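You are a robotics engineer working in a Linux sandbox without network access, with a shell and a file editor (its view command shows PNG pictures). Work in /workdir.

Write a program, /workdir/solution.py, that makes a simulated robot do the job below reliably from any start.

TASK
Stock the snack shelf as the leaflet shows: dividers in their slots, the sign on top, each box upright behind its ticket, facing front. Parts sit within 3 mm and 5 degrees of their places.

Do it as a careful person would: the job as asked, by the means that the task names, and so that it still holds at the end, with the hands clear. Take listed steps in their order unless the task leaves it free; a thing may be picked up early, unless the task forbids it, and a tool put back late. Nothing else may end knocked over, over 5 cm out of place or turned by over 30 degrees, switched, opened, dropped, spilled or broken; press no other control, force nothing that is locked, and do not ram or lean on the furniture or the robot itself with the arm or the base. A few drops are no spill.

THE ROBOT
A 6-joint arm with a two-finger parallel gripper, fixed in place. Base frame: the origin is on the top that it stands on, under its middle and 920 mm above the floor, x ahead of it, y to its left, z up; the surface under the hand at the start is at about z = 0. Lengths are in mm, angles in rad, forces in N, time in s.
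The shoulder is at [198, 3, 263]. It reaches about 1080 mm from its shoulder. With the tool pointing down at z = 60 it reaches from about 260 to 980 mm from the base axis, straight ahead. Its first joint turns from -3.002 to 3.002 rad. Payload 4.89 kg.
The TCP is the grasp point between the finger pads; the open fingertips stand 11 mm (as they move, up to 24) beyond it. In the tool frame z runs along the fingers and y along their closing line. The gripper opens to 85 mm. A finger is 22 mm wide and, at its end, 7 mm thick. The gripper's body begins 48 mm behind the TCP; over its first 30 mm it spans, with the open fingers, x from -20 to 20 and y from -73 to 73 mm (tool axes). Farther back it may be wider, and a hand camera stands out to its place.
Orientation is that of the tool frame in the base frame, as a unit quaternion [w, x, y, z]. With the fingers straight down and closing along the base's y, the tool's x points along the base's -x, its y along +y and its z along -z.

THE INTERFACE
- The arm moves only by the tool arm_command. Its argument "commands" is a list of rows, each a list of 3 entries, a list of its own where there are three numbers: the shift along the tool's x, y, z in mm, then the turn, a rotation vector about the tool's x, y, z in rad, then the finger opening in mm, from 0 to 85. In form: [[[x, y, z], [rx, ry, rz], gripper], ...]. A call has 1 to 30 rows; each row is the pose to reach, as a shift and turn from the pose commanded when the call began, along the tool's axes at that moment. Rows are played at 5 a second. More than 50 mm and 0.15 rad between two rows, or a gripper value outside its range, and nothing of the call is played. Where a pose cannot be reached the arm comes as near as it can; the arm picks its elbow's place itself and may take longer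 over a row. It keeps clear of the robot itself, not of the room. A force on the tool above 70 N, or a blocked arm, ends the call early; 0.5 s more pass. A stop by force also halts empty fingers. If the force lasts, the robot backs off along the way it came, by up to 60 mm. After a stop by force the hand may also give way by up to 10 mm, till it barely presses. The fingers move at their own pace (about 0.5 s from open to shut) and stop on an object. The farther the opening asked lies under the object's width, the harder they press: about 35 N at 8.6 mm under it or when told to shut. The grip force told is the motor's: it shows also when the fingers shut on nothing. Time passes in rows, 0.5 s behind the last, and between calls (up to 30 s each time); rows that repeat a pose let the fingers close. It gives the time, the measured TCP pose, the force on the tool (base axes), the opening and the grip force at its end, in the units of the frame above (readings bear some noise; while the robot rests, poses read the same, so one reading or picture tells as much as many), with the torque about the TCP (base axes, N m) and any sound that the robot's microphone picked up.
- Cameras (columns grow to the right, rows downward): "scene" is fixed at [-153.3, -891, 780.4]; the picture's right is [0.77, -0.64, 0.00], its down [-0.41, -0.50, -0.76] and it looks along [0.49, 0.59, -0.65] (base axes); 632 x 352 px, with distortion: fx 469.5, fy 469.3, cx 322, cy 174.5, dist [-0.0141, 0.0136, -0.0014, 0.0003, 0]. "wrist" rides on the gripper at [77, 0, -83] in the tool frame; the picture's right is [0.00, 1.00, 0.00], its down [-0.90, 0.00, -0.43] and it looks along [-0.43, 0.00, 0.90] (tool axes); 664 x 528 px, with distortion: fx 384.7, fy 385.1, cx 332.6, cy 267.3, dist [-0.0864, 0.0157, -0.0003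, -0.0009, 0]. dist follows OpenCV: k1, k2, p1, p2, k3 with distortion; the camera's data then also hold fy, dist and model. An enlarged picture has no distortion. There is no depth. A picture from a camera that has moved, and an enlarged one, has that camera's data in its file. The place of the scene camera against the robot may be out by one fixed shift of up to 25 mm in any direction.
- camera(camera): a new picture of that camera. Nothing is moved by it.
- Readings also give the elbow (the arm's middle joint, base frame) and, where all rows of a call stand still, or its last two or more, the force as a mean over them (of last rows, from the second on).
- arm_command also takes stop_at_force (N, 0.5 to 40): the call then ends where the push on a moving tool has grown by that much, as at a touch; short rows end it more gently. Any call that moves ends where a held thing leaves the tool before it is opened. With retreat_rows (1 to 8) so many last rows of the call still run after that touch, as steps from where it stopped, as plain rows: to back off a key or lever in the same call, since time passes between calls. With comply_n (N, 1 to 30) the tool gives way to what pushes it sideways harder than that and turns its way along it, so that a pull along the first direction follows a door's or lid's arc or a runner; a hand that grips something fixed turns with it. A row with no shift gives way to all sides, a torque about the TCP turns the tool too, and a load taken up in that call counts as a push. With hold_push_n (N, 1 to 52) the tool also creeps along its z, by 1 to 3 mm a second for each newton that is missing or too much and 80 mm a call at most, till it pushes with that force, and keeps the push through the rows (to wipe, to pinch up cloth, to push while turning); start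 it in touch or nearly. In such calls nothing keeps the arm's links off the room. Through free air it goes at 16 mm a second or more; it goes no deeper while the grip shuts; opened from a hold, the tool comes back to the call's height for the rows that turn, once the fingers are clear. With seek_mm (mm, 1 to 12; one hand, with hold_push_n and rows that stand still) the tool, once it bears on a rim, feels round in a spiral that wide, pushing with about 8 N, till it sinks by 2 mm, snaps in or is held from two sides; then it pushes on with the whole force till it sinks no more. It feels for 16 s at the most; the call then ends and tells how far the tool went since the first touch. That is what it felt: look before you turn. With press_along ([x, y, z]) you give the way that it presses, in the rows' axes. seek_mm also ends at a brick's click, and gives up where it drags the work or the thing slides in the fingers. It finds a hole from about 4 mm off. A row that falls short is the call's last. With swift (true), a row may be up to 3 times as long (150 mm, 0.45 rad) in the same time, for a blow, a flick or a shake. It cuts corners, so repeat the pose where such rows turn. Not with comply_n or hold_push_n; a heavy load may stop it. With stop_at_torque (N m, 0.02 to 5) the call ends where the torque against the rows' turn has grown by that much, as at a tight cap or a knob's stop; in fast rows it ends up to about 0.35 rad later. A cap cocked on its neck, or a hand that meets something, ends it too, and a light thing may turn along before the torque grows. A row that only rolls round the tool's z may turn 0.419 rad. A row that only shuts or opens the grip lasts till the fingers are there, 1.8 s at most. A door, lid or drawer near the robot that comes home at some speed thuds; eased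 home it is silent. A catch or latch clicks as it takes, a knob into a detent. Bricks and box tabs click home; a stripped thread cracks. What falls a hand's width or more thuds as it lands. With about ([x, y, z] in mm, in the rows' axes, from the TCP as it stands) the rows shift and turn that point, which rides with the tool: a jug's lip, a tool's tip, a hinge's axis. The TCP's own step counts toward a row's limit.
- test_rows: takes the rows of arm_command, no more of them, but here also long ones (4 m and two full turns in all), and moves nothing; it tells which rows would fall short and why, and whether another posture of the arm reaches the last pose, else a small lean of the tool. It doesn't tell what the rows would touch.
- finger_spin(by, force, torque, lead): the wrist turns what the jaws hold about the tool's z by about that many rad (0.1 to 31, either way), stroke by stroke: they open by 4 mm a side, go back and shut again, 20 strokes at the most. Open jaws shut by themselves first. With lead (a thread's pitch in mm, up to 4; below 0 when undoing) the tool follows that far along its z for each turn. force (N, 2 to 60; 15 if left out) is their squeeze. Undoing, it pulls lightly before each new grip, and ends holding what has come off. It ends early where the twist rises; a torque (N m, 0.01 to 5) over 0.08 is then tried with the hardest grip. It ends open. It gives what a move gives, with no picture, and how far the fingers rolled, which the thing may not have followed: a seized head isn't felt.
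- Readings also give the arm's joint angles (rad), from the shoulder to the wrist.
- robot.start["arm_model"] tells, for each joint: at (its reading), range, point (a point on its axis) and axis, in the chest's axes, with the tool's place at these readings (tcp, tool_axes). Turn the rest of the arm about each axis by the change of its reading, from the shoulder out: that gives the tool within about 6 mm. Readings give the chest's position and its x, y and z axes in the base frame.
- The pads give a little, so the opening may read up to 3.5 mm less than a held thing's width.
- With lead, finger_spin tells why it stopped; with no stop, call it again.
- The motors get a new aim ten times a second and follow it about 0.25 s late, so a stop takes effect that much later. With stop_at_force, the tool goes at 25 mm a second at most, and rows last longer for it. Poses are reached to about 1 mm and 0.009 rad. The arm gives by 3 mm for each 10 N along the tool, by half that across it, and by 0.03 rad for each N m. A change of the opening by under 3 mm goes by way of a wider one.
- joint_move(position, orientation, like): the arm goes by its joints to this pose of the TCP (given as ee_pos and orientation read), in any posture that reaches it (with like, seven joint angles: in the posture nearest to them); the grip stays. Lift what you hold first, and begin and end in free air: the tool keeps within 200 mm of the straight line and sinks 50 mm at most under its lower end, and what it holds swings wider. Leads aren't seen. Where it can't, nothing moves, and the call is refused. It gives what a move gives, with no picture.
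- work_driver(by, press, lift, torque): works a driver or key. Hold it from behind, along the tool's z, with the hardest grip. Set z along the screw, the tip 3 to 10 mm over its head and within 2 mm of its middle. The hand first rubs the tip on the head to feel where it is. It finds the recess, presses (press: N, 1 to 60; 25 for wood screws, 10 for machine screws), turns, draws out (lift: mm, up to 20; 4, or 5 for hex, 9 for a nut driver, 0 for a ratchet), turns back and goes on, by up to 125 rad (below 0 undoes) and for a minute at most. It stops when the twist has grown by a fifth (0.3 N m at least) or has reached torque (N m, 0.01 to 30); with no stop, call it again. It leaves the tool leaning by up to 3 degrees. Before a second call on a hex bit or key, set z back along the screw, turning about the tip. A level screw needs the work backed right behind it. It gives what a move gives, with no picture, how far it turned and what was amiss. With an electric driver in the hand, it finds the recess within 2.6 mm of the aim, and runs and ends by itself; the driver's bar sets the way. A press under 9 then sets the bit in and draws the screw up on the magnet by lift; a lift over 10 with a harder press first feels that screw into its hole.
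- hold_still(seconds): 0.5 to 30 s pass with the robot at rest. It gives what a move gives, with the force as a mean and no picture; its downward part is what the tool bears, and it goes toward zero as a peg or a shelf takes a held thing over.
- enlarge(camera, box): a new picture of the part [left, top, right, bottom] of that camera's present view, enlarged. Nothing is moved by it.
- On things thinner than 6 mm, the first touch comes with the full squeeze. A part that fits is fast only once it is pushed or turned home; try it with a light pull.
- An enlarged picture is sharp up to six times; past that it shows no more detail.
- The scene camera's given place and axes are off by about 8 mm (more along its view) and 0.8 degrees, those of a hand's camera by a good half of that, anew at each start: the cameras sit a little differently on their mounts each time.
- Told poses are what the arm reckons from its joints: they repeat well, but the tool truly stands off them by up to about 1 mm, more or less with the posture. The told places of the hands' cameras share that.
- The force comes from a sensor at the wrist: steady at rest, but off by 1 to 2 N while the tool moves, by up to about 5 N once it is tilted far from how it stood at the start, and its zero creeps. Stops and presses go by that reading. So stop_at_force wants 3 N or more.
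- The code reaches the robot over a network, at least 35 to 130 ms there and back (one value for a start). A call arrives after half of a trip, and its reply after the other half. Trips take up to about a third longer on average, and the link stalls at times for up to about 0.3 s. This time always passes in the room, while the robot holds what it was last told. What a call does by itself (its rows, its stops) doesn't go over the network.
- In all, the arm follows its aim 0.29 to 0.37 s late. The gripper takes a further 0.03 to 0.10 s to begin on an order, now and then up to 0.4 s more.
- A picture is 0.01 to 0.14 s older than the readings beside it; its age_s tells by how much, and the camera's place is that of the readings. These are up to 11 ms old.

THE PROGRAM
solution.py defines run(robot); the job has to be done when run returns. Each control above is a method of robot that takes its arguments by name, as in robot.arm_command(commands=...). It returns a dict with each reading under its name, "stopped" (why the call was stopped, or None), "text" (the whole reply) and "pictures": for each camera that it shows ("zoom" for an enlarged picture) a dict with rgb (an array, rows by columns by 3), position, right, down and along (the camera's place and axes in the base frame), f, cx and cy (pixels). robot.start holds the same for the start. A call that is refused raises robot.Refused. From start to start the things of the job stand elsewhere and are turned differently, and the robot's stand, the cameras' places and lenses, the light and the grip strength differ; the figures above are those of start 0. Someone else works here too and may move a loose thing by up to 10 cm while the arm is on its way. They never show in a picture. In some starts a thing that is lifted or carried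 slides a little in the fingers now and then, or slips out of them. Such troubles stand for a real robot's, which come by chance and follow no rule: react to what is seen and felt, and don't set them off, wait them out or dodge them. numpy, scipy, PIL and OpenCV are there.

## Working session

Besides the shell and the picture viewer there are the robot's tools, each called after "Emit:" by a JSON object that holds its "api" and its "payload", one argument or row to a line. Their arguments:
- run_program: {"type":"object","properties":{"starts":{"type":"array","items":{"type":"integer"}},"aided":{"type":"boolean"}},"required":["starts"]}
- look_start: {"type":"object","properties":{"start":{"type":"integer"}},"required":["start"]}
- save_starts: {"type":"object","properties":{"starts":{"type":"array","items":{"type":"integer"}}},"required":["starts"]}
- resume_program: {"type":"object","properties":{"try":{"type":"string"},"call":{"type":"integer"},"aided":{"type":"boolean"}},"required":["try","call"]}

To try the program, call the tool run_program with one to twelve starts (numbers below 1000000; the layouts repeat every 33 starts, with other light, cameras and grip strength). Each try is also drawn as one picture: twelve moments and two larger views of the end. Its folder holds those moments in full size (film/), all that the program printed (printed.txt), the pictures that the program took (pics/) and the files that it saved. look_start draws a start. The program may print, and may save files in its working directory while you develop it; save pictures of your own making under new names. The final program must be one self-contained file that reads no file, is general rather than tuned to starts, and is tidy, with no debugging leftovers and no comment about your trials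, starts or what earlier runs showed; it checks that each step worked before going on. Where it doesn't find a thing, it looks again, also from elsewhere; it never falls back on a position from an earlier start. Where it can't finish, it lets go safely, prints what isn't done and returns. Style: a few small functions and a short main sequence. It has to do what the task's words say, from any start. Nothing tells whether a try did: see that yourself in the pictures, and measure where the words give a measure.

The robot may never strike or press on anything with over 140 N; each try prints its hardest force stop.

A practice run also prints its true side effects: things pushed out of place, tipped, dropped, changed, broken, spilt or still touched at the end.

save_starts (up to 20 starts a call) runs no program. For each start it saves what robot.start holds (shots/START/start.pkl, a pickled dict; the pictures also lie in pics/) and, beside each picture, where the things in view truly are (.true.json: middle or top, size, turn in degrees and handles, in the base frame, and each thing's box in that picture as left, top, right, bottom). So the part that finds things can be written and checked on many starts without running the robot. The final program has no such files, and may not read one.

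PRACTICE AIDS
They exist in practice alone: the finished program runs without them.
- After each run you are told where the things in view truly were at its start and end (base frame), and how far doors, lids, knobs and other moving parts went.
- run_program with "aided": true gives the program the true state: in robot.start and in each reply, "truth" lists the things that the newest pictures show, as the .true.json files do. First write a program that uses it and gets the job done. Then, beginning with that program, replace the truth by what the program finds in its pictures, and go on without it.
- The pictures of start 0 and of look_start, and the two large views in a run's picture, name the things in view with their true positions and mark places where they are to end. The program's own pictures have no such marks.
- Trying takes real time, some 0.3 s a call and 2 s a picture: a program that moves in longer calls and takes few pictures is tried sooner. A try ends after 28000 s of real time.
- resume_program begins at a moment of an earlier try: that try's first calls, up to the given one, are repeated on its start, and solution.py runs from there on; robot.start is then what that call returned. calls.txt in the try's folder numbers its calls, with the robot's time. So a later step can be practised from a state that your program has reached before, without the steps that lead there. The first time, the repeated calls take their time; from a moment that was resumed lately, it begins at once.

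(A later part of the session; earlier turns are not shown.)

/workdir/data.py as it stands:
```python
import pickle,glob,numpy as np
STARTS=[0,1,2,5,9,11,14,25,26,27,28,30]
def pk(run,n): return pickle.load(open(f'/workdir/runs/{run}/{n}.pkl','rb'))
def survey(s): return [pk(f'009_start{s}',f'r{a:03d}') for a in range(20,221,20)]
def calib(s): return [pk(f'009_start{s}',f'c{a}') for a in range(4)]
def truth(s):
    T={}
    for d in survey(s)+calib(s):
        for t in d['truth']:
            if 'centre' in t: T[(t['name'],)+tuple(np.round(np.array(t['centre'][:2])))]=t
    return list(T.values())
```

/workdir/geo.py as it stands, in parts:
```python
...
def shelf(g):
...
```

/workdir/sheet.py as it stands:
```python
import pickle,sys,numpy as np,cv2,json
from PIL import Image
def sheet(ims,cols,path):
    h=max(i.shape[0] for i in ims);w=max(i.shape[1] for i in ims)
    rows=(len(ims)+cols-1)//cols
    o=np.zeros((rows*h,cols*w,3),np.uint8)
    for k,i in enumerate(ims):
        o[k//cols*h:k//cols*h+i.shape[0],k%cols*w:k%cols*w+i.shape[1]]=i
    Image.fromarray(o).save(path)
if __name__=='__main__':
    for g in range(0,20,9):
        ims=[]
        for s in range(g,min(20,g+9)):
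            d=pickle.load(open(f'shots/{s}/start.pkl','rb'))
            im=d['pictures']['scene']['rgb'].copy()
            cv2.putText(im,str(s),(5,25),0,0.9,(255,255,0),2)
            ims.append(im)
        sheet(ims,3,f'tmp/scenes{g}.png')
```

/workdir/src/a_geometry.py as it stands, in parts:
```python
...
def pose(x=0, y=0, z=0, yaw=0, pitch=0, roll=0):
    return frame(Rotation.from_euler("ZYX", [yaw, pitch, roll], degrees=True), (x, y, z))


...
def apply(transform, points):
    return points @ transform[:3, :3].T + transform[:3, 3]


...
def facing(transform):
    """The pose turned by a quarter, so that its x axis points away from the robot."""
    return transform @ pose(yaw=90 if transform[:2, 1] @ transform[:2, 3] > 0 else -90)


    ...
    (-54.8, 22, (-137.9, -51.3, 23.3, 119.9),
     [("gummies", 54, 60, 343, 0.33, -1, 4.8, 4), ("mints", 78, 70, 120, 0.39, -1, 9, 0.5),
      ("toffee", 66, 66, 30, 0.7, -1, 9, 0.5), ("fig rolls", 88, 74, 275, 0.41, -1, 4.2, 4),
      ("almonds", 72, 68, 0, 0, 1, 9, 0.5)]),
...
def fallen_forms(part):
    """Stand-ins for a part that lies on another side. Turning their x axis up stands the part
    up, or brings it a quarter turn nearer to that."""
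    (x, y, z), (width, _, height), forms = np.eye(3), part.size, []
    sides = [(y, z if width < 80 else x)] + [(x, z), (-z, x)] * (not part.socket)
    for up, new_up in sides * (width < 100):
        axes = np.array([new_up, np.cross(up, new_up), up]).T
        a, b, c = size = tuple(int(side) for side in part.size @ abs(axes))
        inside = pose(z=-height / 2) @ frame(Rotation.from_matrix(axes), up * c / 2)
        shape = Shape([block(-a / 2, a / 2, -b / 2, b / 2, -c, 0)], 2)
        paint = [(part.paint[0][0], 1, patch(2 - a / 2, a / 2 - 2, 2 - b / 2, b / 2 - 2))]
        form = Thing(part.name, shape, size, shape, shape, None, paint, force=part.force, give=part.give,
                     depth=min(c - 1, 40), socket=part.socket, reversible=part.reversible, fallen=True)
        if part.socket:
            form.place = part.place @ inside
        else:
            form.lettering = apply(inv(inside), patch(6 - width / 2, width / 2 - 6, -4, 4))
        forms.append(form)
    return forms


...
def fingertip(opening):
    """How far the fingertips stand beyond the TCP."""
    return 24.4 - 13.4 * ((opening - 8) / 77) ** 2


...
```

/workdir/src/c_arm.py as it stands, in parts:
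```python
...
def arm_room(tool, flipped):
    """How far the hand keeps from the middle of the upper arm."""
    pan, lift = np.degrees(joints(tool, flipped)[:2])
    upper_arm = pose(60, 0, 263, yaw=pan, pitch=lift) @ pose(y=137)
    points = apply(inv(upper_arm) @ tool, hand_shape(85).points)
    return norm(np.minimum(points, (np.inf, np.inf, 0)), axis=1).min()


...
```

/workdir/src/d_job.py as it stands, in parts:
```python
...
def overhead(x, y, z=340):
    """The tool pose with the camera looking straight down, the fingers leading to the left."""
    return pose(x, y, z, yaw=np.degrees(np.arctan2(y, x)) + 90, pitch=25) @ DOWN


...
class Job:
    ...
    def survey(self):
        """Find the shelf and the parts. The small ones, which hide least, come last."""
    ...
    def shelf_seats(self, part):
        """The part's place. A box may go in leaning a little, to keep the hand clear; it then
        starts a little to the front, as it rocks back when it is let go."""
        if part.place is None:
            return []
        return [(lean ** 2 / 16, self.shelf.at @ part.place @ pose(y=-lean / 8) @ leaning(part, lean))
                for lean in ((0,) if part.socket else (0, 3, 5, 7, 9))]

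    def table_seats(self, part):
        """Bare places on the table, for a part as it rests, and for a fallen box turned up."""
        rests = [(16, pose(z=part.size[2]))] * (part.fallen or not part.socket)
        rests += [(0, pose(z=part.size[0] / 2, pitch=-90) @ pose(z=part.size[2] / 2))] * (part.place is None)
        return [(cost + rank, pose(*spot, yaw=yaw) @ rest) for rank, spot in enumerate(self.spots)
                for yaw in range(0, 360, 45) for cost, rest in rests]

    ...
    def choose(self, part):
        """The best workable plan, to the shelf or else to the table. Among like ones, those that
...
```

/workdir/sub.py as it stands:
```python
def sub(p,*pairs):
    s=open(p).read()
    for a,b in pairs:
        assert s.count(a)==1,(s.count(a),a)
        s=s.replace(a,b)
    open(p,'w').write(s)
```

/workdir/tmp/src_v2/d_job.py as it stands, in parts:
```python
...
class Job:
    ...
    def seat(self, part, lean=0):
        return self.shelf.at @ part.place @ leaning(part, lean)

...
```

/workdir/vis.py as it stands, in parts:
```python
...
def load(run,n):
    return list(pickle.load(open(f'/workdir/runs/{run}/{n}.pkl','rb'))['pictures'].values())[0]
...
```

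```bash
cd /workdir; cat src/d_job.py; cat src/z_debug.py
```

```text
# ---------------------------------------------------------------- planning

@dataclass
class Plan:
    """How a part is taken and where it is set down."""
    cost: float
    flipped: bool
    span: int               # the part's size between the pads
    grasp: np.ndarray       # the tool's pose in the part's frame
    twin: np.ndarray        # the half turn, if any, by which the part is taken the other way round
    seat: np.ndarray        # the part's pose as it is set down
    final: bool = True      # whether that is its place on the shelf

    def pick(self, part):
        return part.at @ self.twin @ self.grasp


def overhead(x, y, z=340):
    """The tool pose with the camera looking straight down, the fingers leading to the left."""
    return pose(x, y, z, yaw=np.degrees(np.arctan2(y, x)) + 90, pitch=25) @ DOWN


@lru_cache
def grasps(part):
    """Ways to hold a part from above, as (cost, span, tool pose in the part's frame)."""
    width, thickness, _ = part.size
    grips = [(0, thickness, yaw) for yaw in (0, 180) if thickness < 80]
    grips += [(4, width, yaw) for yaw in (90, 270) if width < (80 if part.fallen else 40)]
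    tilts = range(-60, 61, 10) if part.fallen else range(-40, 41, 10)
    shifts, found = (0,) if part.socket and not part.fallen else (0, -12, 12), []
    for (cost, span, yaw), tilt, shift, less in product(grips, tilts, shifts, range(0, 25, 4)):
        sin, cos = np.sin(np.radians(abs(tilt))), np.cos(np.radians(tilt))
        depth = part.depth - less - 11 * sin
        touch = min(38, depth / cos) / 2        # from the fingertips to the middle of the contact
        tool = (pose(yaw=yaw) @ pose(shift, 0, touch * cos - depth, pitch=tilt) @ DOWN
                @ pose(z=touch - fingertip(span)))
        if (depth > 11 or not less) and distance(part.shape.points, hand_shape(span + 16).faces(tool)).min() > 6:
            shallow = less / 3 + max(0, 28 - depth) ** 2 / 14
            found.append((cost + abs(tilt / 10) ** 1.5 + abs(shift) / 4 + shallow, span, tool))
    return found


def leaning(part, lean):
    """A part tipped to its front about its foot."""
    height = part.size[2]
    rise = part.size[1] / 2 * np.sin(np.radians(abs(lean)))
    return pose(z=rise - height, roll=lean) @ pose(z=height)


def plans(part, seats, things):
    """Ways to bring a part to one of the (cost, seat) pairs that the joints and the things
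    around allow, roughly the best first."""
    room = lru_cache(None)(lambda span, tool: gap(hand_shape(span), np.frombuffer(tool).reshape(4, 4), things))
    twins, waiting = [np.eye(4)] + [HALF_TURN] * part.reversible, []
    options = [Plan(cost + extra + 2 * flipped, flipped, span, grasp, twin, seat)
               for (cost, span, grasp), (extra, seat), twin, flipped
               in product(grasps(part), seats, twins, (False, True)) if seat[2] @ grasp[:, 2] < -0.6]
    for number, plan in enumerate(sorted(options, key=lambda one: one.cost)):
        while waiting and waiting[0][0] <= plan.cost:
            yield heappop(waiting)[2]
        ends = plan.pick(part), plan.seat @ plan.grasp
        if all(reachable(tool, plan.flipped, 0.03) for tool in (*ends, raised(ends[0], 60))):
            to_arm = min(arm_room(tool, plan.flipped) for tool in ends)
            to_things = np.array([room(plan.span, tool.tobytes()) for tool in ends])
            lowest = min(apply(tool, np.vstack(hand_shape(plan.span).corners[6:]))[:, 2].min() for tool in ends)
            if to_arm > 55 and to_things.min() > 4 and lowest > 16:
                roll = joints(ends[1], plan.flipped)[5] - joints(ends[0], plan.flipped)[5]
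                plan.cost += (max(0, 85 - to_arm) / 6 + (np.maximum(12 - to_things, 0) ** 2).sum() / 9
                              + abs(roll) / 4)
                heappush(waiting, (plan.cost, number, plan))
    yield from (plan for _, _, plan in sorted(waiting))


def hover(part, seat, held, flipped, things):
    """The tool pose above a seat that keeps the part clear of all, even if it has slid down."""
    lift = next(lift for lift in range(10, 400, 5) if gap(part.shape, raised(seat, lift), things) > 10)
    tool = seat @ inv(held)
    return highest(tool, tool[2, 3] + lift + SAG, flipped)


def routes(start, goal, flipped, moving, things):
    """Clear ways from start to goal, the lowest first: up, across and down. `moving` holds the
    hand and its load as (shape, pose in the tool frame)."""
    hang = max(tool[2, 3] - apply(tool @ on, shape.points)[:, 2].min()
               for tool in (start, goal) for shape, on in moving)
    detours = [None, (pose(yaw=(bearing(start) + bearing(goal)) / 2) @ pose(480))[:2, 3]]
    detours += [thing.at[:2, 3] + facing(thing.at)[:2, :2] @ (-65, side)
                for thing in things if thing.name == "shelf" for side in (-270, 270)]
    for sag in (SAG, 0)[len(moving) == 1:]:
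        for z, detour in product(np.arange(CRUISE + hang + sag, CEILING, 20), detours):
            across = [start, goal]
            if detour is not None:
                across.insert(1, pose(*detour - goal[:2, 3]) @ goal)
            across = [highest(tool, z, flipped) for tool in across]
            path = through([start, *across, goal], flipped) or [goal]
            if (min(tool[2, 3] for tool in across) > CRUISE + hang - 15
                    and all(reachable(tool, flipped) for tool in path)
                    and all(gap(shape, raised(tool @ on, -drop), things) > 9
                            for tool in through(across, flipped, 15)
                            for (shape, on), drop in zip(moving, (0, sag)))):
                yield path


# ---------------------------------------------------------------- the job

class Job:
    def __init__(self, robot):
        self.arm, self.shelf, self.steps = Arm(robot), make_shelf(), make_steps()
        self.parts = sum(self.steps, [])
        self.spots = []                     # bare places on the table
        self.load, self.held = None, None   # the part in the fingers and its pose in the tool frame
        self.taken = None                   # that pose, and a view, from when a box was taken
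        self.span = 0                       # the load's size between the pads

    def things(self, *without):
        """What is known to stand on the table."""
        return [thing for thing in [self.shelf] + self.parts
                if thing.at is not None and thing is not self.load and thing not in without]

    def screens(self, *without):
        """The solids that may hide something from the camera."""
        faces = [thing.shape.faces(thing.at) for thing in self.things(*without)]
        if self.load and self.load not in without:
            faces.append(self.load.shape.faces(self.arm.tool @ self.held))
        return faces

    def lose(self, part, near):
        """Forget where a part, or the one that it stands in for, is."""
        part = next(one for one in self.parts if one.name == part.name)
        part.at, part.done, part.near = None, False, near[:2, 3]

    def vacant(self, part, where):
        """Whether a part may be at a pose without being, or being in, something else."""
        middle = apply(where, np.array([[0, 0, -part.size[2] / 2]]))
        return gap(part.outline, where, self.things()) > -4 and all(
            distance(middle, faces) > 1 for faces in self.screens(self.shelf))

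    # ------------------------------------------------------------ getting about

    def travel(self, *goals):
        """Go to the first of the goals that can be reached."""
        arm = self.arm
        moving = [(hand_shape(round(max(arm.width, arm.opening))), np.eye(4))]
        if self.load:
            moving.append((self.load.shape, self.held))
        for goal in goals:
            while gap(moving[0][0], goal, self.things()) < 10:
                goal = raised(goal, 10)
            ways = routes(arm.tool, goal, arm.flipped, moving, self.things())
            for path in filter(arm.allows, islice(ways, 8)):
                return arm.play(path)
        raise Trouble("there is no way there")

    def set_wrist(self, flipped):
        """Flip the wrist high above the table, where both postures reach."""
        if flipped != self.arm.flipped:
            self.travel(*(pose(yaw=around) @ pose(450, 0, 340, pitch=-20) @ pose(yaw=yaw) @ DOWN
                          for around in (35, 0, 60) for yaw in (-90, 90)))
            self.arm.flip_wrist()

    # ------------------------------------------------------------ finding things

    def look_from(self, tools, at=None):
        """Views from those of the tool poses that can be reached."""
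        self.set_wrist(False)
        self.arm.opening, views = 85, []
        for tool in tools:
            with suppress(Trouble):
                self.travel(tool)
                views.append(self.arm.look(at))
        if not views:
            raise Trouble("there is no way to look at it")
        return views

    def look_round(self, radius):
        bearings = np.radians(np.linspace(-70, 90, 9))
        return self.look_from([overhead(radius * np.cos(b), radius * np.sin(b)) for b in bearings])

    def look_about(self, centre, at=None):
        """Look down on a place from four sides."""
        middle = pose(yaw=bearing(pose(*centre))) @ pose(np.clip(norm(centre), 420, 500))
        return self.look_from([overhead(*(middle @ pose(x, y + 35))[:2, 3])
                               for x, y in ((-80, -110), (80, -110), (80, 110), (-80, 110))], at)

    def look_at(self, part, grasp, aside=False):
        """Look at a part from above a grasp, or from a little to the side of that."""
        z = max(grasp[2, 3] + max(75, 0.6 * part.size[0]), CRUISE + 28)
        shift = aside * (part.size[2] + 90) / 3
        edge_on = [grasp]
        if abs(grasp[:3, 1] @ part.at[:3, 1]) < 0.7 and not part.fallen:
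            edge_on = [pose(*grasp[:3, 3], heading(grasp) + turn) @ DOWN for turn in (90, -90)]
        tools = [highest(tool @ pose(y=y), z, self.arm.flipped) for tool in edge_on for y in {shift, -shift}]
        self.arm.opening = 85 if part.fallen else 60
        self.travel(*sorted(tools, key=lambda tool: abs(norm(tool[:2, 3]) - 420)))
        return self.arm.look()

    def find_shelf(self, views):
        """Find the shelf, then settle its pose and the camera's from four closer views."""
        shelf = self.shelf
        for guess in search(shelf, views, pose(350), 500, 5, keep=2):
            shelf.at = guess
            close = self.look_from([facing(shelf.at) @ pose(*stand) @ DOWN for stand in
                                    [(30, -40, 250, 90, 0), (70, -100, 250, 0, 20),
                                     (70, 100, 250, 0, 20), (30, 40, 250, -90, 0)]])
            calibrate(shelf, close)
            if fit(shelf.shape, shelf.at, close, np.zeros(6), [1.5])[1] > 0.5:
                return True
            self.arm.mount[:] = np.eye(4)
        shelf.at = None
        return False

    def survey(self):
        """Find the shelf and the parts. The small ones, which hide least, come last."""
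        views = next((views for views in map(self.look_round, (470, 540)) if self.find_shelf(views)), None)
        if not views:
            raise Trouble("the shelf was not found")
        self.spots = bare_spots(self.shelf, views)[:4]
        for size, alike in groupby(sorted(self.parts, key=lambda p: p.size[::-1], reverse=True),
                                   key=lambda p: p.size):
            alike = list(alike)
            guess = pose(300, 0, TRAY_FLOOR + size[2], yaw=-90)
            for _, where in sightings(alike[0], views, guess, 750, self.screens(), 4 * len(alike)):
                if alike and self.vacant(alike[0], where):
                    alike.pop(0).at = where

    def candidates(self, forms, views, centre, radius):
        """Where a part may be in one of its forms, as (rating, form, pose), the best first."""
        guesses = [(forms[0], self.shelf.at @ forms[0].place, 10)]
        for form in forms:
            floors = [2] + [tier[1] for tier in TIERS] * (form.size[2] < 10)
            guesses += [(form, pose(*centre, floor + form.size[2]), radius) for floor in floors]
        found = [(rating, form, where) for form, guess, reach in guesses for rating, where
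                 in sightings(form, views, guess, reach, self.screens(), 3, (3, 4, 4))
                 if self.vacant(form, where)]
        return sorted(found, key=lambda one: -one[0])

    def seek(self, part):
        """Find a part again: round where it was lost, else standing anywhere on the table. Gives
        the part if it stands, else a stand-in for it."""
        for local in (True, False)[part.near is None:]:
            forms = [part] + fallen_forms(part) * local
            views = self.look_about(part.near) if local else self.look_round(500)
            found = self.candidates(forms, views, *((part.near, 220) if local else ((300, 0), 750)))
            for _, _, rough in found[:2]:
                close = self.look_about(rough[:2, 3], rough[:3, 3])
                for rating, form, where in self.candidates(forms, close, rough[:2, 3], 40)[:1]:
                    if rating > 0.5:
                        form.at = where
                        return form
        raise Trouble("it was not found")

    def track_shelf(self, view):
        """Bring the poses of the shelf and of what it bears up to date; gives how they moved."""
        shelf, others = self.shelf, self.screens(self.shelf)
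        where, support = fit(shelf.shape, shelf.at, [view], (2, 2, 0.3, 0, 0, 0.2), (3, 1.5), others)
        if support < 0.5:
            where, support = max((fit(shelf.shape, start, [view], (3, 3, 0.3, 0, 0, 1), others=others)
                                  for start in search(shelf, [view], shelf.at, 120, 2, turn=30)),
                                 key=lambda one: one[1])
        if support < 0.45:
            raise Trouble("the shelf is not where it was")
        moved = pose(*where[:3, 3], heading(where)) @ inv(shelf.at)
        for thing in [shelf] + [part for part in self.parts if part.done]:
            thing.at = moved @ thing.at
        return moved

    def in_place(self, part, views):
        """Whether views from above show a part in its place. White boxes show fewer edges."""
        place, others = self.shelf.at @ part.place, self.screens(part)
        if part.socket:
            return any(norm(offset(place, where)) < 7
                       for _, where in sightings(part, views, place, 4, others, 1, (0.3, 2, 0)))
        where, support = fit_top(part, place, views[-1], others)
        miss = offset(place, where)
        return support > (0.6 if part.paint[0][0] else 0.4) and norm(miss[:2]) < 3.2 and abs(miss[5]) < 5

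    # ------------------------------------------------------------ choosing a plan

    def shelf_seats(self, part):
        """The part's place. A box may go in leaning a little, to keep the hand clear; it then
        starts a little to the front, as it rocks back when it is let go."""
< truncated lines 284-320 >
...                 if self.workable(part, plan):
                            return replace(plan, final=final)
                        tried[plan.flipped].append(wrists)
        raise Trouble("there is no way to take it")

    # ------------------------------------------------------------ handling

    def approach(self, part):
        """Go above the part, and look until it is where the plan has it."""
        for _ in range(3):
            plan, expected = self.choose(part), part.at
            views = [self.look_at(part, plan.pick(part), aside)
                     for aside in ((True, False) if part.socket else (False,))]
            seen = sightings(part, views, expected, 12, self.screens(part), 2)
            if part.fallen:
                seen = [one for one in seen if norm(offset(expected, one[1])) < 20]
            if not seen:
                break
            part.at = fit_top(part, seen[0][1], views[-1], self.screens(part))[0]
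            if norm(offset(expected, part.at)) < 6:
                return plan
        self.lose(part, expected)
        raise Trouble("it is not where it was seen")

    def opening(self, part, span, tool, most):
        """How wide the fingers may open round a part without touching its neighbours."""
        return min(span + np.clip(gap(hand_shape(span), tool, self.things(part)), 5, most), 85)

    def pick(self, part, plan):
        arm, grasp = self.arm, plan.pick(part)
        arm.opening = wide = self.opening(part, plan.span, grasp, 14)
        arm.move(raised(grasp, to=arm.tool[2, 3]), 15)
        if part.size[2] < 10:       # too thin to judge its height by sight: feel for the table
            arm.follow(line(arm.tool, raised(grasp, -6), arm.flipped, 3), stop_at_force=4)
            arm.move(raised(arm.tool, 1.5))
        else:
            arm.move(grasp, 5, stop_at_force=6)
        arm.squeeze(part, plan.span)
        if not arm.holding or abs(arm.width - plan.span + 2) > 6:
            arm.grip(max(wide, arm.width + 4))
            self.lose(part, grasp)
            raise Trouble("the grasp missed")
        x, _, z = offset(grasp, arm.tool)[:3]
        self.load, self.held, self.span = part, pose(-x, 0, -z) @ inv(plan.grasp), plan.span
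        self.taken = None if part.skin is None else (self.held, arm.look())
        width = arm.width
        arm.move(raised(arm.tool, 25), 8)
        if arm.width < width - 1.5:
            self.drop()
            raise Trouble("the fingers slid off it")

    def check_hold(self, view):
        """Measure how the load sits in the fingers: it may have slid, or turned at a bump."""
        if not self.arm.holding:
            raise Trouble("it left the fingers")
        if self.taken:
            held, marks = fit_hold(self.load, *self.taken, view)
            if marks > 12:
                self.held = held

    def plug_in(self, seat):
        """Lower the load into a socket, feeling for it if need be; tells whether it is home."""
        arm, part, goal = self.arm, self.load, seat @ inv(self.held)
        above = lambda: arm.tool[2, 3] - goal[2, 3]
        if not arm.descend(goal, part.socket + 20, 5, 6):
            arm.descend(goal, -13, 2.5, 6)
        for _ in range(3):
            if arm.holding and above() > 4:
                arm.feel_in()
            if not arm.holding or above() < -12:
                return False
            if above() < 4 or arm.held_fast(seat[:3, np.argmin(part.size)]):
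                return True
        return False

    def set_down(self, seat):
        """Lower the load until it bears; tells whether it then rests squarely on the seat."""
        arm, goal = self.arm, seat @ inv(self.held)
        if not arm.descend(goal, 50, 5, 4):
            arm.descend(goal, -1 if self.taken else -8, 4, 4)
        self.check_hold(arm.look())
        miss = offset(seat, arm.tool @ self.held)
        return not self.taken or (miss[2] < 5 and abs(miss[4]) < 4)

    def put(self, seat, final):
        """Bring the load over a seat and lower it in. A bump tips it; then try a little aside."""
        arm, part, aside = self.arm, self.load, 0
        lower = self.plug_in if part.socket and (final or not part.fallen) else self.set_down
        for _ in range(4):
            self.travel(hover(part, seat, self.held, arm.flipped, self.things()))
            view = arm.look()
            self.check_hold(view)
            if final:
                seat = self.track_shelf(view) @ seat
            if lower(seat @ pose(aside)):
                return self.release(self.shelf.at @ part.place if final else seat)
            if self.taken:
                aside += 1.3 * np.sign(offset(seat, arm.tool @ self.held)[4])
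        raise Trouble("it does not go in")

    def release(self, rest):
        arm, part = self.arm, self.load
        part.at, self.load = rest, None
        if part.fallen:
            self.lose(part, rest)
        arm.grip(self.opening(part, self.span, arm.tool, 10))
        arm.move(raised(arm.tool, 55), 12)

    def drop(self):
        """Open the fingers on a load that has slipped, or that has nowhere to go."""
        self.lose(self.load, self.arm.tool)
        self.load = None
        self.arm.grip(self.span + 10)

    def verify(self, part, grasp):
        """Look whether the part stands in its place, from a second side if in doubt."""
        part.at, views = self.shelf.at @ part.place, []
        for aside in (False, True):
            views.append(self.look_at(part, grasp, aside))
            if self.in_place(part, views):
                part.done = True
                return
        self.lose(part, part.at)
        raise Trouble("it is not in its place")

    def stock(self, part):
        """Bring a part to its place, by way of the bare table if it cannot go there as it lies."""
        for _ in range(4):
            form = self.seek(part) if part.at is None else part
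            if form is part and norm(offset(self.shelf.at @ part.place, part.at)) < 3.2:
                part.done = True
                return
            plan = self.approach(form)
            self.pick(form, plan)
            self.put(plan.seat, plan.final)
            if plan.final:
                return self.verify(part, form.at @ plan.grasp)
        raise Trouble("it does not stand up")

    def recover(self):
        """Set down what is still held, and get the hand clear."""
        arm, part = self.arm, self.load
        if part:
            turn = heading(arm.tool @ self.held)
            seats = [pose(*spot, part.size[2], turn) for spot in self.spots]
            for seat in [part.at] * 2 if part.socket and not part.fallen else seats:
                if self.load and arm.holding:
                    with suppress(Trouble):
                        self.put(seat, final=False)
        if self.load:
            self.drop()
        arm.follow(line(arm.tool, highest(arm.tool, arm.tool[2, 3] + 60, arm.flipped), arm.flipped, 12))

    def attempt(self, name, action, *arguments):
        """Do something, and recover if it does not work."""
        try:
            action(*arguments)
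        except Trouble as trouble:
            print(f"{name}: {trouble}")
            with suppress(Trouble):
                self.recover()


def run(robot):
    job = Job(robot)
    job.attempt("survey", job.survey)
    for step in job.steps if job.spots else []:
        for part in 2 * [part for part in step for _ in range(2)]:
            if not part.done:
                job.attempt(part.name, job.stock, part)
    print("Not done:", [part.name for part in job.parts if not part.done])


# ---- practice-only logging
import pickle as _pk, time as _time, traceback as _tb
np.set_printoptions(precision=1, suppress=True, linewidth=200)
_S = dict(n=0, job=None, truth=[], t0=_time.time())
_log = open("log.txt", "w")
def _say(*a):
    print(*a, file=_log, flush=True)
def _p(T):
    return "None" if T is None else "(%.1f %.1f %.1f | %.1f)" % (*T[:3, 3], heading(T))
class _Robot:
    def __init__(s, r):
        s.r, s.start, s.calls, s.last = r, r.start, 0, r.start
        s.Refused = r.Refused
    def __getattr__(s, name):
        def call(**kw):
            o = getattr(s.r, name)(**kw); s.calls += 1
            job = _S["job"]
            if name == "camera" or name == "enlarge":
                if name == "enlarge": _say("   zoom", kw["box"], list(o["pictures"]), o["pictures"]["zoom"]["rgb"].shape)
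                _S["n"] += 1
                pic = o["pictures"]["zoom" if name == "enlarge" else "wrist"]
                st = dict(shelf=job.shelf.at, parts=[p.at for p in job.parts], mount=job.arm.mount.copy(), held=job.held, load=job.load and job.load.name, done=[p.done for p in job.parts])
                q = {k: v for k, v in pic.items() if k != "rgb"}
                q["png"] = cv2.imencode(".png", pic["rgb"])[1]
                _pk.dump(dict(pic=q, state={k: v for k, v in s.last.items() if k not in ("pictures", "truth")}, truth=o.get("truth"), job=st), open("v%03d.pkl" % _S["n"], "wb"))
                _say("   #%d view %d" % (s.calls, _S["n"]))
                _S["truth"] = o.get("truth") or []
                if job.load:
                    c = apply(job.arm.tool @ job.held, np.array([0, 0, -job.load.size[2] / 2]))
                    ts = [t for t in _S["truth"] if "centre" in t and norm(t["centre"] - c) < 35 and "stepped" not in t["name"]]
                    if ts:
                        t = min(ts, key=lambda t: norm(t["centre"] - c)); _say("      held truth - belief", t["centre"] - c, t.get("yaw"), t.get("tilt"))
                for t in _S["truth"]:
                    if "yaw" in t and "divider" not in t["name"]:
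                        old = _S.get(t["name"]); _S[t["name"]] = t
                        if old and norm(np.subtract(old["centre"], t["centre"])) > 2.5:
                            _say("      TRUTH", t["name"], old["centre"], old["yaw"], "->", t["centre"], t["yaw"], t.get("tilt"))
            elif name == "test_rows":
                if "every row" not in o["text"]: _say("   #%d test:" % s.calls, o["text"][:100])
            else:
                s.last = o
                if "seek_mm" in kw: _say("   SEEK", *[l for l in o["text"].split("\n") if "first touch" in l or "felt" in l])
                _say("   #%d %s n=%d t=%.0f" % (s.calls, name[:5], len(kw.get("commands", [])), o["clock"]), o["ee_pos"], "F", o["contact_force"], "w", o["width"], o["grasp_force"], o["stopped"] or "", o.get("sound") or "", *[l for l in o["text"].split("\n") if "sound" in l or "heard" in l])
            return o
        return call
def _wrap(cls, name, show):
    f = getattr(cls, name)
    def g(self, *a, **k):
        r = f(self, *a, **k)
        try: show(self, r, *a)
        except Exception as e: _say("logfail", name, e)
        return r
    setattr(cls, name, g)
_init = Job.__init__
def _i(self, robot):
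    _init(self, robot); _S["job"] = self
ONLY = []
Job.__init__ = _i
_stock = Job.stock
def _st(self, part):
    if ONLY and not any(k in part.name for k in ONLY): return
    _say("==", part.name, _p(part.at), "real %.0f cpu %.0f" % (_time.time() - _S["t0"], _time.process_time()))
    try: _stock(self, part)
    except Trouble as e:
        _say("!! TROUBLE", part.name, e); raise
Job.stock = _st
_wrap(Job, "choose", lambda s, r, p, *a: _say("  plan flip", r.flipped, "cost %.1f" % r.cost, "span", r.span, "lean %.0f" % np.degrees(np.arccos(min(1, r.seat[2, 2]))), "tilt %.0f" % np.degrees(np.arccos(-r.grasp[2, 2])), "tip", apply(r.grasp, np.array([0, 0, fingertip(r.span)])), "final", r.final, "at", _p(p.at)))
_wrap(Job, "survey", lambda s, r: _say("  survey", *[p.name + _p(p.at) for p in s.parts], "spots", *s.spots))
_wrap(Job, "find_shelf", lambda s, r, *a: _say("  shelf", r, _p(s.shelf.at), "mount", offset(np.eye(4), s.arm.mount)))
_wrap(Job, "candidates", lambda s, r, p, v, c, rad: _say("  cands r", rad, *["%.2f %s %s t%.0f;" % (q, f.size, _p(w), np.degrees(np.arccos(min(1, w[2, 2])))) for q, f, w in r[:4]]))
_wrap(Job, "seek", lambda s, r, p: _say("  seek found", r.size, _p(r.at)))
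_wrap(Job, "in_place", lambda s, r, p, v: _say("  in_place", r))
def _fol(s, r, path):
    if not r: _say("        err", s.tool[:3, 3] - path[-1][:3, 3], np.round(offset(path[-1], s.tool)[3:] * 10), "dz")
_wrap(Arm, "follow", _fol)
_wrap(Job, "set_down", lambda s, r, seat: _say("   lower miss", offset(seat, s.arm.tool @ s.held), r))
_wrap(Job, "plug_in", lambda s, r, seat: _say("   lower miss", offset(seat, s.arm.tool @ s.held), r))
_wrap(Arm, "held_fast", lambda s, r, way: _say("   TUG", r))
_wrap(Arm, "squeeze", lambda s, r, p, span: _say("   SQUEEZE %.1f" % (span - s.opening), s.width, s.force))
_fh = fit_hold
def fit_hold(part, held, first, view):
    r = _fh(part, held, first, view)
    _say("     fit check_hold", offset(held, r[0])[[0, 2, 4]], "marks %d" % r[1])
    return r
_ft = fit_top
def fit_top(part, guess, view, others):
    import sys
    r = _ft(part, guess, view, others)
    _say("     fit", "verify" if sys._getframe(1).f_code.co_name == "in_place" else "top", offset(guess, r[0])[[0, 1, 5]], "support %.2f" % r[1])
    return r
_sg = sightings
def sightings(part, views, guess, radius, others, keep=4, slack=(0.3, 0, 0)):
    r = _sg(part, views, guess, radius, others, keep, slack)
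    if radius in (4, 12):
        _say("     fit", "verify" if radius < 5 else "sightings", *["%s %.2f" % (offset(guess, w)[[0, 1, 5]], q) for q, w in r[:2]])
    return r
DROP = {}
_play = Arm.play
def _pl(self, path, **k):
    job = _S["job"]
    import sys
    if job.load and job.load.name in DROP and sys._getframe(1).f_code.co_name == "travel":
        _play(self, path[:max(1, int(DROP.pop(job.load.name) * len(path)))])
        was = self.opening
        _say("   DROPPING at", _p(self.tool @ job.held))
        self.grip(job.span + 5); self.grip(was)
        raise Trouble("dropped on purpose")
    _play(self, path, **k)
Arm.play = _pl
_fit = fit
def fit(shape, start, views, slack, reaches=(5, 2.5, 1.5), others=()):
    r = _fit(shape, start, views, slack, reaches, others)
    import sys
    who = sys._getframe(1).f_code.co_name
    if who not in ("calibrate", "sightings", "<genexpr>"):
        _say("     fit", who, offset(start, r[0]), "support %.2f" % r[1], _p(r[0]))
    return r
_run = run
TEST = "mixed"
def run(robot):
    if TEST:
        rng = np.random.default_rng(int(robot.start["pictures"]["wrist"]["rgb"].sum()))
        names = [p.name for p in sum(make_steps(), [])]
        names = names[:8] if TEST == "dividers" or (TEST == "mixed" and rng.random() < 0.4) else names[10:]
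        for n in rng.choice(names, 3, replace=False):
            ONLY.append(str(n)); DROP[str(n)] = rng.uniform(0.1, 0.95)
        _say("TEST", DROP)
    try: _run(_Robot(robot))
    except Exception:
        _say(_tb.format_exc()); print(_tb.format_exc()[-700:])
    _say("END real %.0f cpu %.0f" % (_time.time() - _S["t0"], _time.process_time()))
```

```bash
cd /workdir; sed -n 278,325p src/d_job.py; cat sub.py; cat sim.py; cat lib.py; ls runs 2>/dev/null | tail -5; ls
```

```text
    # ------------------------------------------------------------ choosing a plan

    def shelf_seats(self, part):
        """The part's place. A box may go in leaning a little, to keep the hand clear; it then
        starts a little to the front, as it rocks back when it is let go."""
        if part.place is None:
            return []
        return [(lean ** 2 / 16, self.shelf.at @ part.place @ pose(y=-lean / 8) @ leaning(part, lean))
                for lean in ((0,) if part.socket else (0, 3, 5, 7, 9))]

    def table_seats(self, part):
        """Bare places on the table, for a part as it rests, and for a fallen box turned up."""
        rests = [(16, pose(z=part.size[2]))] * (part.fallen or not part.socket)
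        rests += [(0, pose(z=part.size[0] / 2, pitch=-90) @ pose(z=part.size[2] / 2))] * (part.place is None)
        return [(cost + rank, pose(*spot, yaw=yaw) @ rest) for rank, spot in enumerate(self.spots)
                for yaw in range(0, 360, 45) for cost, rest in rests]

    def workable(self, part, plan):
        """Whether the arm can carry out a plan, with a little to spare toward its base."""
        arm, things, held = self.arm, self.things(part), inv(plan.grasp)
        pick, put = plan.pick(part), plan.seat @ plan.grasp
        over = hover(part, plan.seat, held, plan.flipped, things)
        moving = [(hand_shape(plan.span), np.eye(4)), (part.shape, held)]
        carry = next(routes(pick, over, plan.flipped, moving, things), None)
        if not carry:
            return False
        self.set_wrist(plan.flipped)
        fetch = next(routes(arm.tool, pick, arm.flipped, [(hand_shape(60), np.eye(4))], things), None)
        inward = pose(*-6 * put[:2, 3] / norm(put[:2, 3]))
        return fetch and arm.allows(fetch, carry, [inward @ over], [inward @ put])

    def choose(self, part):
        """The best workable plan, to the shelf or else to the table. Among like ones, those that
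        need no flip of the wrist go first."""
        for final, seats in ((True, self.shelf_seats(part)), (False, self.table_seats(part))):
            tried = {False: [], True: []}
            for _, band in groupby(plans(part, seats, self.things(part)), lambda one: one.cost // 4):
                for plan in sorted(band, key=lambda one: one.flipped != self.arm.flipped):
                    wrists = np.array([(tool @ pose(60, 0, -160))[:3, 3]
                                       for tool in (plan.pick(part), plan.seat @ plan.grasp)])
                    if all(norm(wrists - others, axis=1).max() > 9 for others in tried[plan.flipped]):
                        if self.workable(part, plan):
                            return replace(plan, final=final)
                        tried[plan.flipped].append(wrists)
        raise Trouble("there is no way to take it")

    # ------------------------------------------------------------ handling
def sub(p,*pairs):
    s=open(p).read()
    for a,b in pairs:
        assert s.count(a)==1,(s.count(a),a)
        s=s.replace(a,b)
    open(p,'w').write(s)
"""offline kinematic rehearsal of the planner on the saved worlds"""
from lib import *
import pickle,sys
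def rehearse(s):
    S,P=pickle.load(open(f'tmp/world{s}.pkl','rb'))
    class R: pass
    r=R();r.start=survey(s)[0]['state'];r.arm_command=lambda **k:dict(r.start,grasp_force=22);job=Job(r);job.shelf.at=S;arm=job.arm
    for p,a in zip(job.parts,P): p.at=a
    arm.allows=lambda *path:all(arm_room(t,arm.flipped)>70 for p in path for t in p)
    def follow(path,**k): arm.tool=path[-1];arm.width=max(arm.opening,job.span if job.load else 0)
    arm.follow=follow
    def flip(): arm.flipped=not arm.flipped
    arm.flip_wrist=flip;arm.look=lambda:None
    arm.tool=overhead(470,0);out=[]
    for p in job.parts:
        t0=time.time()
        if p.at is None: p.at=S@p.place;out.append(p.name[:3]+':unseen');continue
        try:
            st='plan';plan=job.choose(p);st='look'
            for a in (True,False)[not p.socket:]: job.look_at(p,plan.pick(p),a)
            arm.tool=raised(plan.pick(p),25);job.load,job.held=p,inv(plan.grasp);job.span=arm.opening=arm.width=plan.span
            st='carry';job.travel(hover(p,plan.seat,job.held,arm.flipped,job.things()));arm.tool=plan.seat@plan.grasp
            job.release(S@p.place);st='verify';job.look_at(p,p.at@plan.grasp)
            tip=apply(plan.grasp,np.array([0,0,fingertip(plan.span)]));tl=np.degrees(np.arccos(-plan.grasp[2,2]));lean=round(np.degrees(np.arccos(min(1,plan.seat[2,2]))))
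            out.append('%s:%sd%.0f%s%s'%(p.name[:3],'F'*plan.flipped+'W'*(plan.span!=p.size[1]),-tip[2],'t%.0f'%tl if abs(tl)>1 else '','l%d'%lean if lean else '')+('(%.0fs)'%(time.time()-t0) if time.time()-t0>4 else ''))
        except Trouble as e:
            out.append('**%s:%s r=%.0f %.0fs**'%(p.name[:3],st,norm(p.at[:2,3]),time.time()-t0));job.load=None;arm.tool=raised(arm.tool,to=200)
        p.at=S@p.place
    print(s,'(%.0f,%.0f)'%tuple(S[:2,3]),*out,flush=True)
for s in eval(sys.argv[1]): rehearse(s)
import glob,time
exec(''.join(open(f).read() for f in sorted(glob.glob('/workdir/src/[a-d]_*.py'))))
from sheet import sheet
from data import *
def toolof(o): return frame(Rotation.from_quat(o['orientation'],scalar_first=True),o['ee_pos'])
def mkview(d,mount):
    o=d['state'];return View(list(d['pictures'].values())[0],toolof(o),o['width'],mount)
def draw(view,items,mask=True,sc=1):
    im=np.float32(view.rgb)
    if mask: im[view.free<.5]=im[view.free<.5]*0.6+(0,0,90)
    im=cv2.resize(im.clip(0,255).astype(np.uint8),None,fx=sc,fy=sc,interpolation=cv2.INTER_CUBIC)
    for sh,T in items:
        P=apply(T,sh.points);P=P[view.shows(P,sh.faces(T))]
        for u in (view.project(P)+.5)*sc-.5: cv2.circle(im,(int(u[0]*16),int(u[1]*16)),12,(255,0,255),-1,cv2.LINE_AA,4)
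    return im[::-1,::-1].copy()
def tpose(t):
    c=t['centre']
    if 'stepped' in t['name']: return pose(c[0],c[1],0,t['yaw'])
    return pose(c[0],c[1],t['foot_top_z'][1],t['yaw']+(90 if 'divider' in t['name'] else 0))
np.set_printoptions(precision=2,suppress=True,linewidth=170)
import pickle as _pickle
def rv(run,n):
    """view n of a run -> (View, record)"""
    d=_pickle.load(open(sorted(glob.glob(f'/workdir/runs/{run}*'))[0]+'/v%03d.pkl'%n,'rb'))
    p=dict(d['pic']);p['rgb']=cv2.imdecode(p['png'],1);d['tool']=toolof(d['state']);d['rgb']=p['rgb']
    return View(p,d['tool'],d['state']['width'],d['job']['mount']),d
def rjob(d):
    class R: pass
    r=R();r.start=d['state'];r.arm_command=lambda **k:dict(d['state'],grasp_force=22);job=Job(r);s=d['job'];job.arm.mount[:]=s['mount'];job.shelf.at=s['shelf'];job.held=s['held']
    for p,a,dn in zip(job.parts,s['parts'],s['done']):
        p.at,p.done=a,dn
        if p.name==s['load']: job.load=p
    return job
def grid(ims,cols,out='/workdir/tmp/a.png',sc=1):
    ims=[cv2.resize(i,None,fx=sc,fy=sc,interpolation=cv2.INTER_AREA if sc<1 else cv2.INTER_CUBIC) for i in ims]
    ims+=[ims[0]*0]*(-len(ims)%cols)
    cv2.imwrite(out,np.vstack([np.hstack(ims[i:i+cols]) for i in range(0,len(ims),cols)])[...,::-1])
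def show(run,ns,cols=3,sc=1,box=None):
    ims=[]
    for n in ns:
        im=rv(run,n)[1]['rgb'][::-1,::-1].copy()
        if box: im=im[box[1]:box[3],box[0]:box[2]].copy()
        cv2.putText(im,str(n),(4,18),0,.6,(255,255,0),2);ims.append(im)
    grid(ims,cols,sc=sc)
def crop(view,items,centre,half=60,sc=5,mask=False):
    im=draw(view,items,mask,sc)[::-1,::-1]
    u,v=(view.project(np.array([centre],float))[0]*sc).astype(int);h=half*sc
    return cv2.copyMakeBorder(im,h,h,h,h,0)[v:v+2*h,u:u+2*h][::-1,::-1].copy()
026_start11
027_start11
028_start11
029_start11
030_start11
__pycache__
build.sh
data.py
dev.py
fitshelf.py
g2.py
geo.py
grips.py
kin.py
lg.sh
lib.py
mk.py
mk2.py
moved.py
pics
probe.py
rep.py
runs
sheet.py
shots
sim.py
solution.py
src
start0
sub.py
t1.py
t10.py
t11.py
t12.py
t13.py
t14.py
t15.py
t16.py
t17.py
t18.py
t19.py
t2.py
t20.py
t21.py
t22.py
t23.py
t24.py
t25.py
t26.py
t27.py
t28.py
t3.py
t30.py
t31.py
t32.py
t33.py
t34.py
t35.py
t36.py
t37.py
t38.py
t39.py
t4.py
t40.py
t41.py
t5.py
t6.py
t7.py
t8.py
t9.py
tmp
vis.py
```

```bash
cd /workdir; cp -r src tmp/src_v5; python3 - <<'E'
from sub import sub
sub('src/a_geometry.py',
 ('343, 0.33, -1, 4.8, 4)','343, 0.33, -1, 4.4, 3.8)'),
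 ('275, 0.41, -1, 4.2, 4)','275, 0.41, -1, 3.8, 3.7)'),
 ('sides = [(y, z if width < 80 else x)] + [(x, z), (-z, x)] * (not part.socket)',
  'sides = [(y, z if width < 80 else x), (x, z)] + [(-z, x)] * (not part.socket)'),
)
sub('src/d_job.py',
 ('''    def table_seats(self, part):
        """Bare places on the table, for a part as it rests, and for a fallen box turned up."""
        rests = [(16, pose(z=part.size[2]))] * (part.fallen or not part.socket)
        rests += [(0, pose(z=part.size[0] / 2, pitch=-90) @ pose(z=part.size[2] / 2))] * (part.place is None)
        return [(cost + rank, pose(*spot, yaw=yaw) @ rest) for rank, spot in enumerate(self.spots)
                for yaw in range(0, 360, 45) for cost, rest in rests]
''','''    def table_seats(self, rest):
        """The bare places on the table, for a part that rests there in the given way."""
        return [(rank, pose(*spot, yaw=yaw) @ rest)
                for rank, spot in enumerate(self.spots) for yaw in range(0, 360, 45)]

    def seats(self, part):
        """Where a part may go next, as (final, seats), the most useful first: to its place or
        turned up on the table, else just out into the open."""
        width, _, height = part.size
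        if part.place is None:
            yield False, self.table_seats(pose(z=width / 2, pitch=-90) @ pose(z=height / 2))
        else:
            yield True, self.shelf_seats(part)
        if part.fallen or not part.socket:
            yield False, self.table_seats(pose(z=height))
'''),
 ('''        if part.place is None:
            return []
        return [(lean''','''        return [(lean'''),
 ('for final, seats in ((True, self.shelf_seats(part)), (False, self.table_seats(part))):','for final, seats in self.seats(part):'),
)
sub('src/z_debug.py',('TEST = "mixed"','TEST = None'))
E
./build.sh; python3 -c "import solution"; cat build.sh; ls tmp/world*.pkl | wc -l
```

```text
1352 solution.py
#!/bin/sh
cd /workdir
if [ "$1" = final ]; then cat src/[a-d]_*.py > solution.py; else cat src/[a-d]_*.py src/z_debug.py > solution.py; fi
python3 -m py_compile solution.py && wc -l solution.py
12
```

```bash
cd /workdir; ls tmp/world*.pkl; cat > t42.py <<'E'
"""offline: can fallen forms be turned up / plugged in?"""
from lib import *
import pickle,sys
def mk(s):
    S,P=pickle.load(open(f'tmp/world{s}.pkl','rb'))
    class R: pass
    r=R();r.start=survey(s)[0]['state'];r.arm_command=lambda **k:dict(r.start,grasp_force=22);job=Job(r);job.shelf.at=S;arm=job.arm
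    for p,a in zip(job.parts,P): p.at=a
    arm.allows=lambda *path:all(arm_room(t,arm.flipped)>70 for p in path for t in p)
    def follow(path,**k): arm.tool=path[-1];arm.width=max(arm.opening,job.span if job.load else 0)
    arm.follow=follow
    def flip(): arm.flipped=not arm.flipped
    arm.flip_wrist=flip;arm.look=lambda:None
    arm.tool=overhead(470,0)
    job.spots=list(apply(facing(S), np.array([[160,0,0],[160,40,0],[200,0,0],[160,-40,0]]))[:,:2])
    return job
if __name__=='__main__':
  job=mk(int(sys.argv[1]))
  for name in ('back divider 2','front divider 3','mints','oats','fig rolls','cheese bites'):
    p=next(p for p in job.parts if p.name==name);was=p.at;p.at=None
    for f in fallen_forms(p):
        for yaw in (0,70):
            f.at=pose(*job.spots[1],f.size[2],yaw);t0=time.time();job.arm.tool=overhead(470,0)
            try:
                pl=job.choose(f);tip=apply(pl.grasp,np.array([0,0,fingertip(pl.span)]))
                print(name,f.size,yaw,'final',pl.final,'up',pl.seat[2,:3].round(1),'span',pl.span,'tilt %.0f'%np.degrees(np.arccos(-pl.grasp[2,2])),'tip',tip,'cost %.0f'%pl.cost,'F'*pl.flipped,'%.0fs'%(time.time()-t0),flush=True)
            except Trouble as e: print(name,f.size,yaw,e,'%.0fs'%(time.time()-t0),flush=True)
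    p.at=was
E
timeout 550 python3 t42.py 3
```

```text
tmp/world0.pkl
tmp/world1.pkl
tmp/world11.pkl
tmp/world14.pkl
tmp/world2.pkl
tmp/world25.pkl
tmp/world26.pkl
tmp/world27.pkl
tmp/world28.pkl
tmp/world30.pkl
tmp/world5.pkl
tmp/world9.pklTraceback (most recent call last):
  File "/workdir/t42.py", line 18, in <module>
    job=mk(int(sys.argv[1]))
  File "/workdir/t42.py", line 5, in mk
    S,P=pickle.load(open(f'tmp/world{s}.pkl','rb'))
                    ~~~~^^^^^^^^^^^^^^^^^^^^^^^^^^
FileNotFoundError: [Errno 2] No such file or directory: 'tmp/world3.pkl'
```

```bash
cd /workdir; nproc; timeout 550 python3 t42.py 5
```

```text
2
back divider 2 (52, 34, 4) 0 final True up [1. 0. 0.] span 34 tilt 50 tip [15.23  0.    5.43] cost 98  0s
back divider 2 (52, 34, 4) 70 final True up [1. 0. 0.] span 34 tilt 50 tip [15.23  0.    5.43] cost 98  0s
back divider 2 (52, 4, 34) 0 final False up [0. 0. 1.] span 4 tilt 0 tip [  0.   0. -33.] cost 0  2s
back divider 2 (52, 4, 34) 70 final False up [0. 0. 1.] span 4 tilt 0 tip [  0.   0. -33.] cost 0  2s
front divider 3 (52, 34, 4) 0 final False up [0. 0. 1.] span 34 tilt 0 tip [ 0.  0. -3.] cost 45  1s
front divider 3 (52, 34, 4) 70 final False up [0. 0. 1.] span 34 tilt 0 tip [ 0.  0. -3.] cost 45  1s
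front divider 3 (52, 4, 34) 0 final False up [0. 0. 1.] span 4 tilt 0 tip [  0.   0. -33.] cost 0  2s
front divider 3 (52, 4, 34) 70 final False up [0. 0. 1.] span 4 tilt 0 tip [  0.   0. -33.] cost 0  2s
mints (70, 78, 30) 0 final False up [1. 0. 0.] span 78 tilt 40 tip [  2.8    0.   -21.93] cost 14  0s
mints (70, 78, 30) 70 final False up [1. 0. 0.] span 78 tilt 40 tip [  2.8    0.   -21.93] cost 14  0s
mints (70, 30, 78) 0 final False up [1. 0. 0.] span 30 tilt 40 tip [ -0.21   0.   -32.93] cost 11  1s
mints (70, 30, 78) 70 final False up [1. 0. 0.] span 30 tilt 40 tip [-12.21   0.   -32.93] cost 8  1s
mints (78, 30, 70) 0 final False up [1. 0. 0.] span 30 tilt 40 tip [ -0.21   0.   -32.93] cost 11  1s
mints (78, 30, 70) 70 final False up [1. 0. 0.] span 30 tilt 40 tip [-12.21   0.   -32.93] cost 8  1s
oats (92, 54, 30) 0 final False up [1. 0. 0.] span 54 tilt 40 tip [ -9.2    0.   -21.93] cost 11  0s
oats (92, 54, 30) 70 final False up [1. 0. 0.] span 54 tilt 40 tip [ -9.2    0.   -21.93] cost 11  0s
oats (92, 30, 54) 0 final False up [1. 0. 0.] span 30 tilt 40 tip [-12.14   0.   -28.93] cost 10  0s
oats (92, 30, 54) 70 final False up [1. 0. 0.] span 30 tilt 40 tip [-12.14   0.   -28.93] cost 10  0s
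oats (54, 30, 92) 0 final False up [1. 0. 0.] span 30 tilt 50 tip [-14.55   0.   -31.57] cost 12  1s
oats (54, 30, 92) 70 final False up [1. 0. 0.] span 30 tilt 40 tip [-12.21   0.   -32.93] cost 8  1s
fig rolls (88, 74, 30) 0 final False up [1. 0. 0.] span 74 tilt 40 tip [  2.8    0.   -21.93] cost 14  0s
fig rolls (88, 74, 30) 70 final False up [1. 0. 0.] span 74 tilt 40 tip [  2.8    0.   -21.93] cost 14  0s
fig rolls (74, 30, 88) 0 final False up [1. 0. 0.] span 30 tilt 40 tip [ -0.21   0.   -32.93] cost 11  1s
fig rolls (74, 30, 88) 70 final False up [1. 0. 0.] span 30 tilt 40 tip [-12.21   0.   -32.93] cost 8  1s
fig rolls (88, 30, 74) 0 final False up [1. 0. 0.] span 30 tilt 40 tip [-12.14   0.   -28.93] cost 10  0s
fig rolls (88, 30, 74) 70 final False up [1. 0. 0.] span 30 tilt 40 tip [-12.14   0.   -28.93] cost 10  0s
cheese bites (100, 78, 30) 0 final False up [1. 0. 0.] span 78 tilt 40 tip [ -9.2    0.   -21.93] cost 11  0s
cheese bites (100, 78, 30) 70 final False up [1. 0. 0.] span 78 tilt 40 tip [ -9.2    0.   -21.93] cost 11  0s
cheese bites (100, 30, 78) 0 final False up [1. 0. 0.] span 30 tilt 40 tip [-12.14   0.   -28.93] cost 10  0s
cheese bites (100, 30, 78) 70 final False up [1. 0. 0.] span 30 tilt 40 tip [-12.14   0.   -28.93] cost 10  0s
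cheese bites (78, 30, 100) 0 final False up [1. 0. 0.] span 30 tilt 40 tip [ -0.21   0.   -32.93] cost 11  1s
cheese bites (78, 30, 100) 70 final False up [1. 0. 0.] span 30 tilt 40 tip [-12.21   0.   -32.93] cost 8  1s
```

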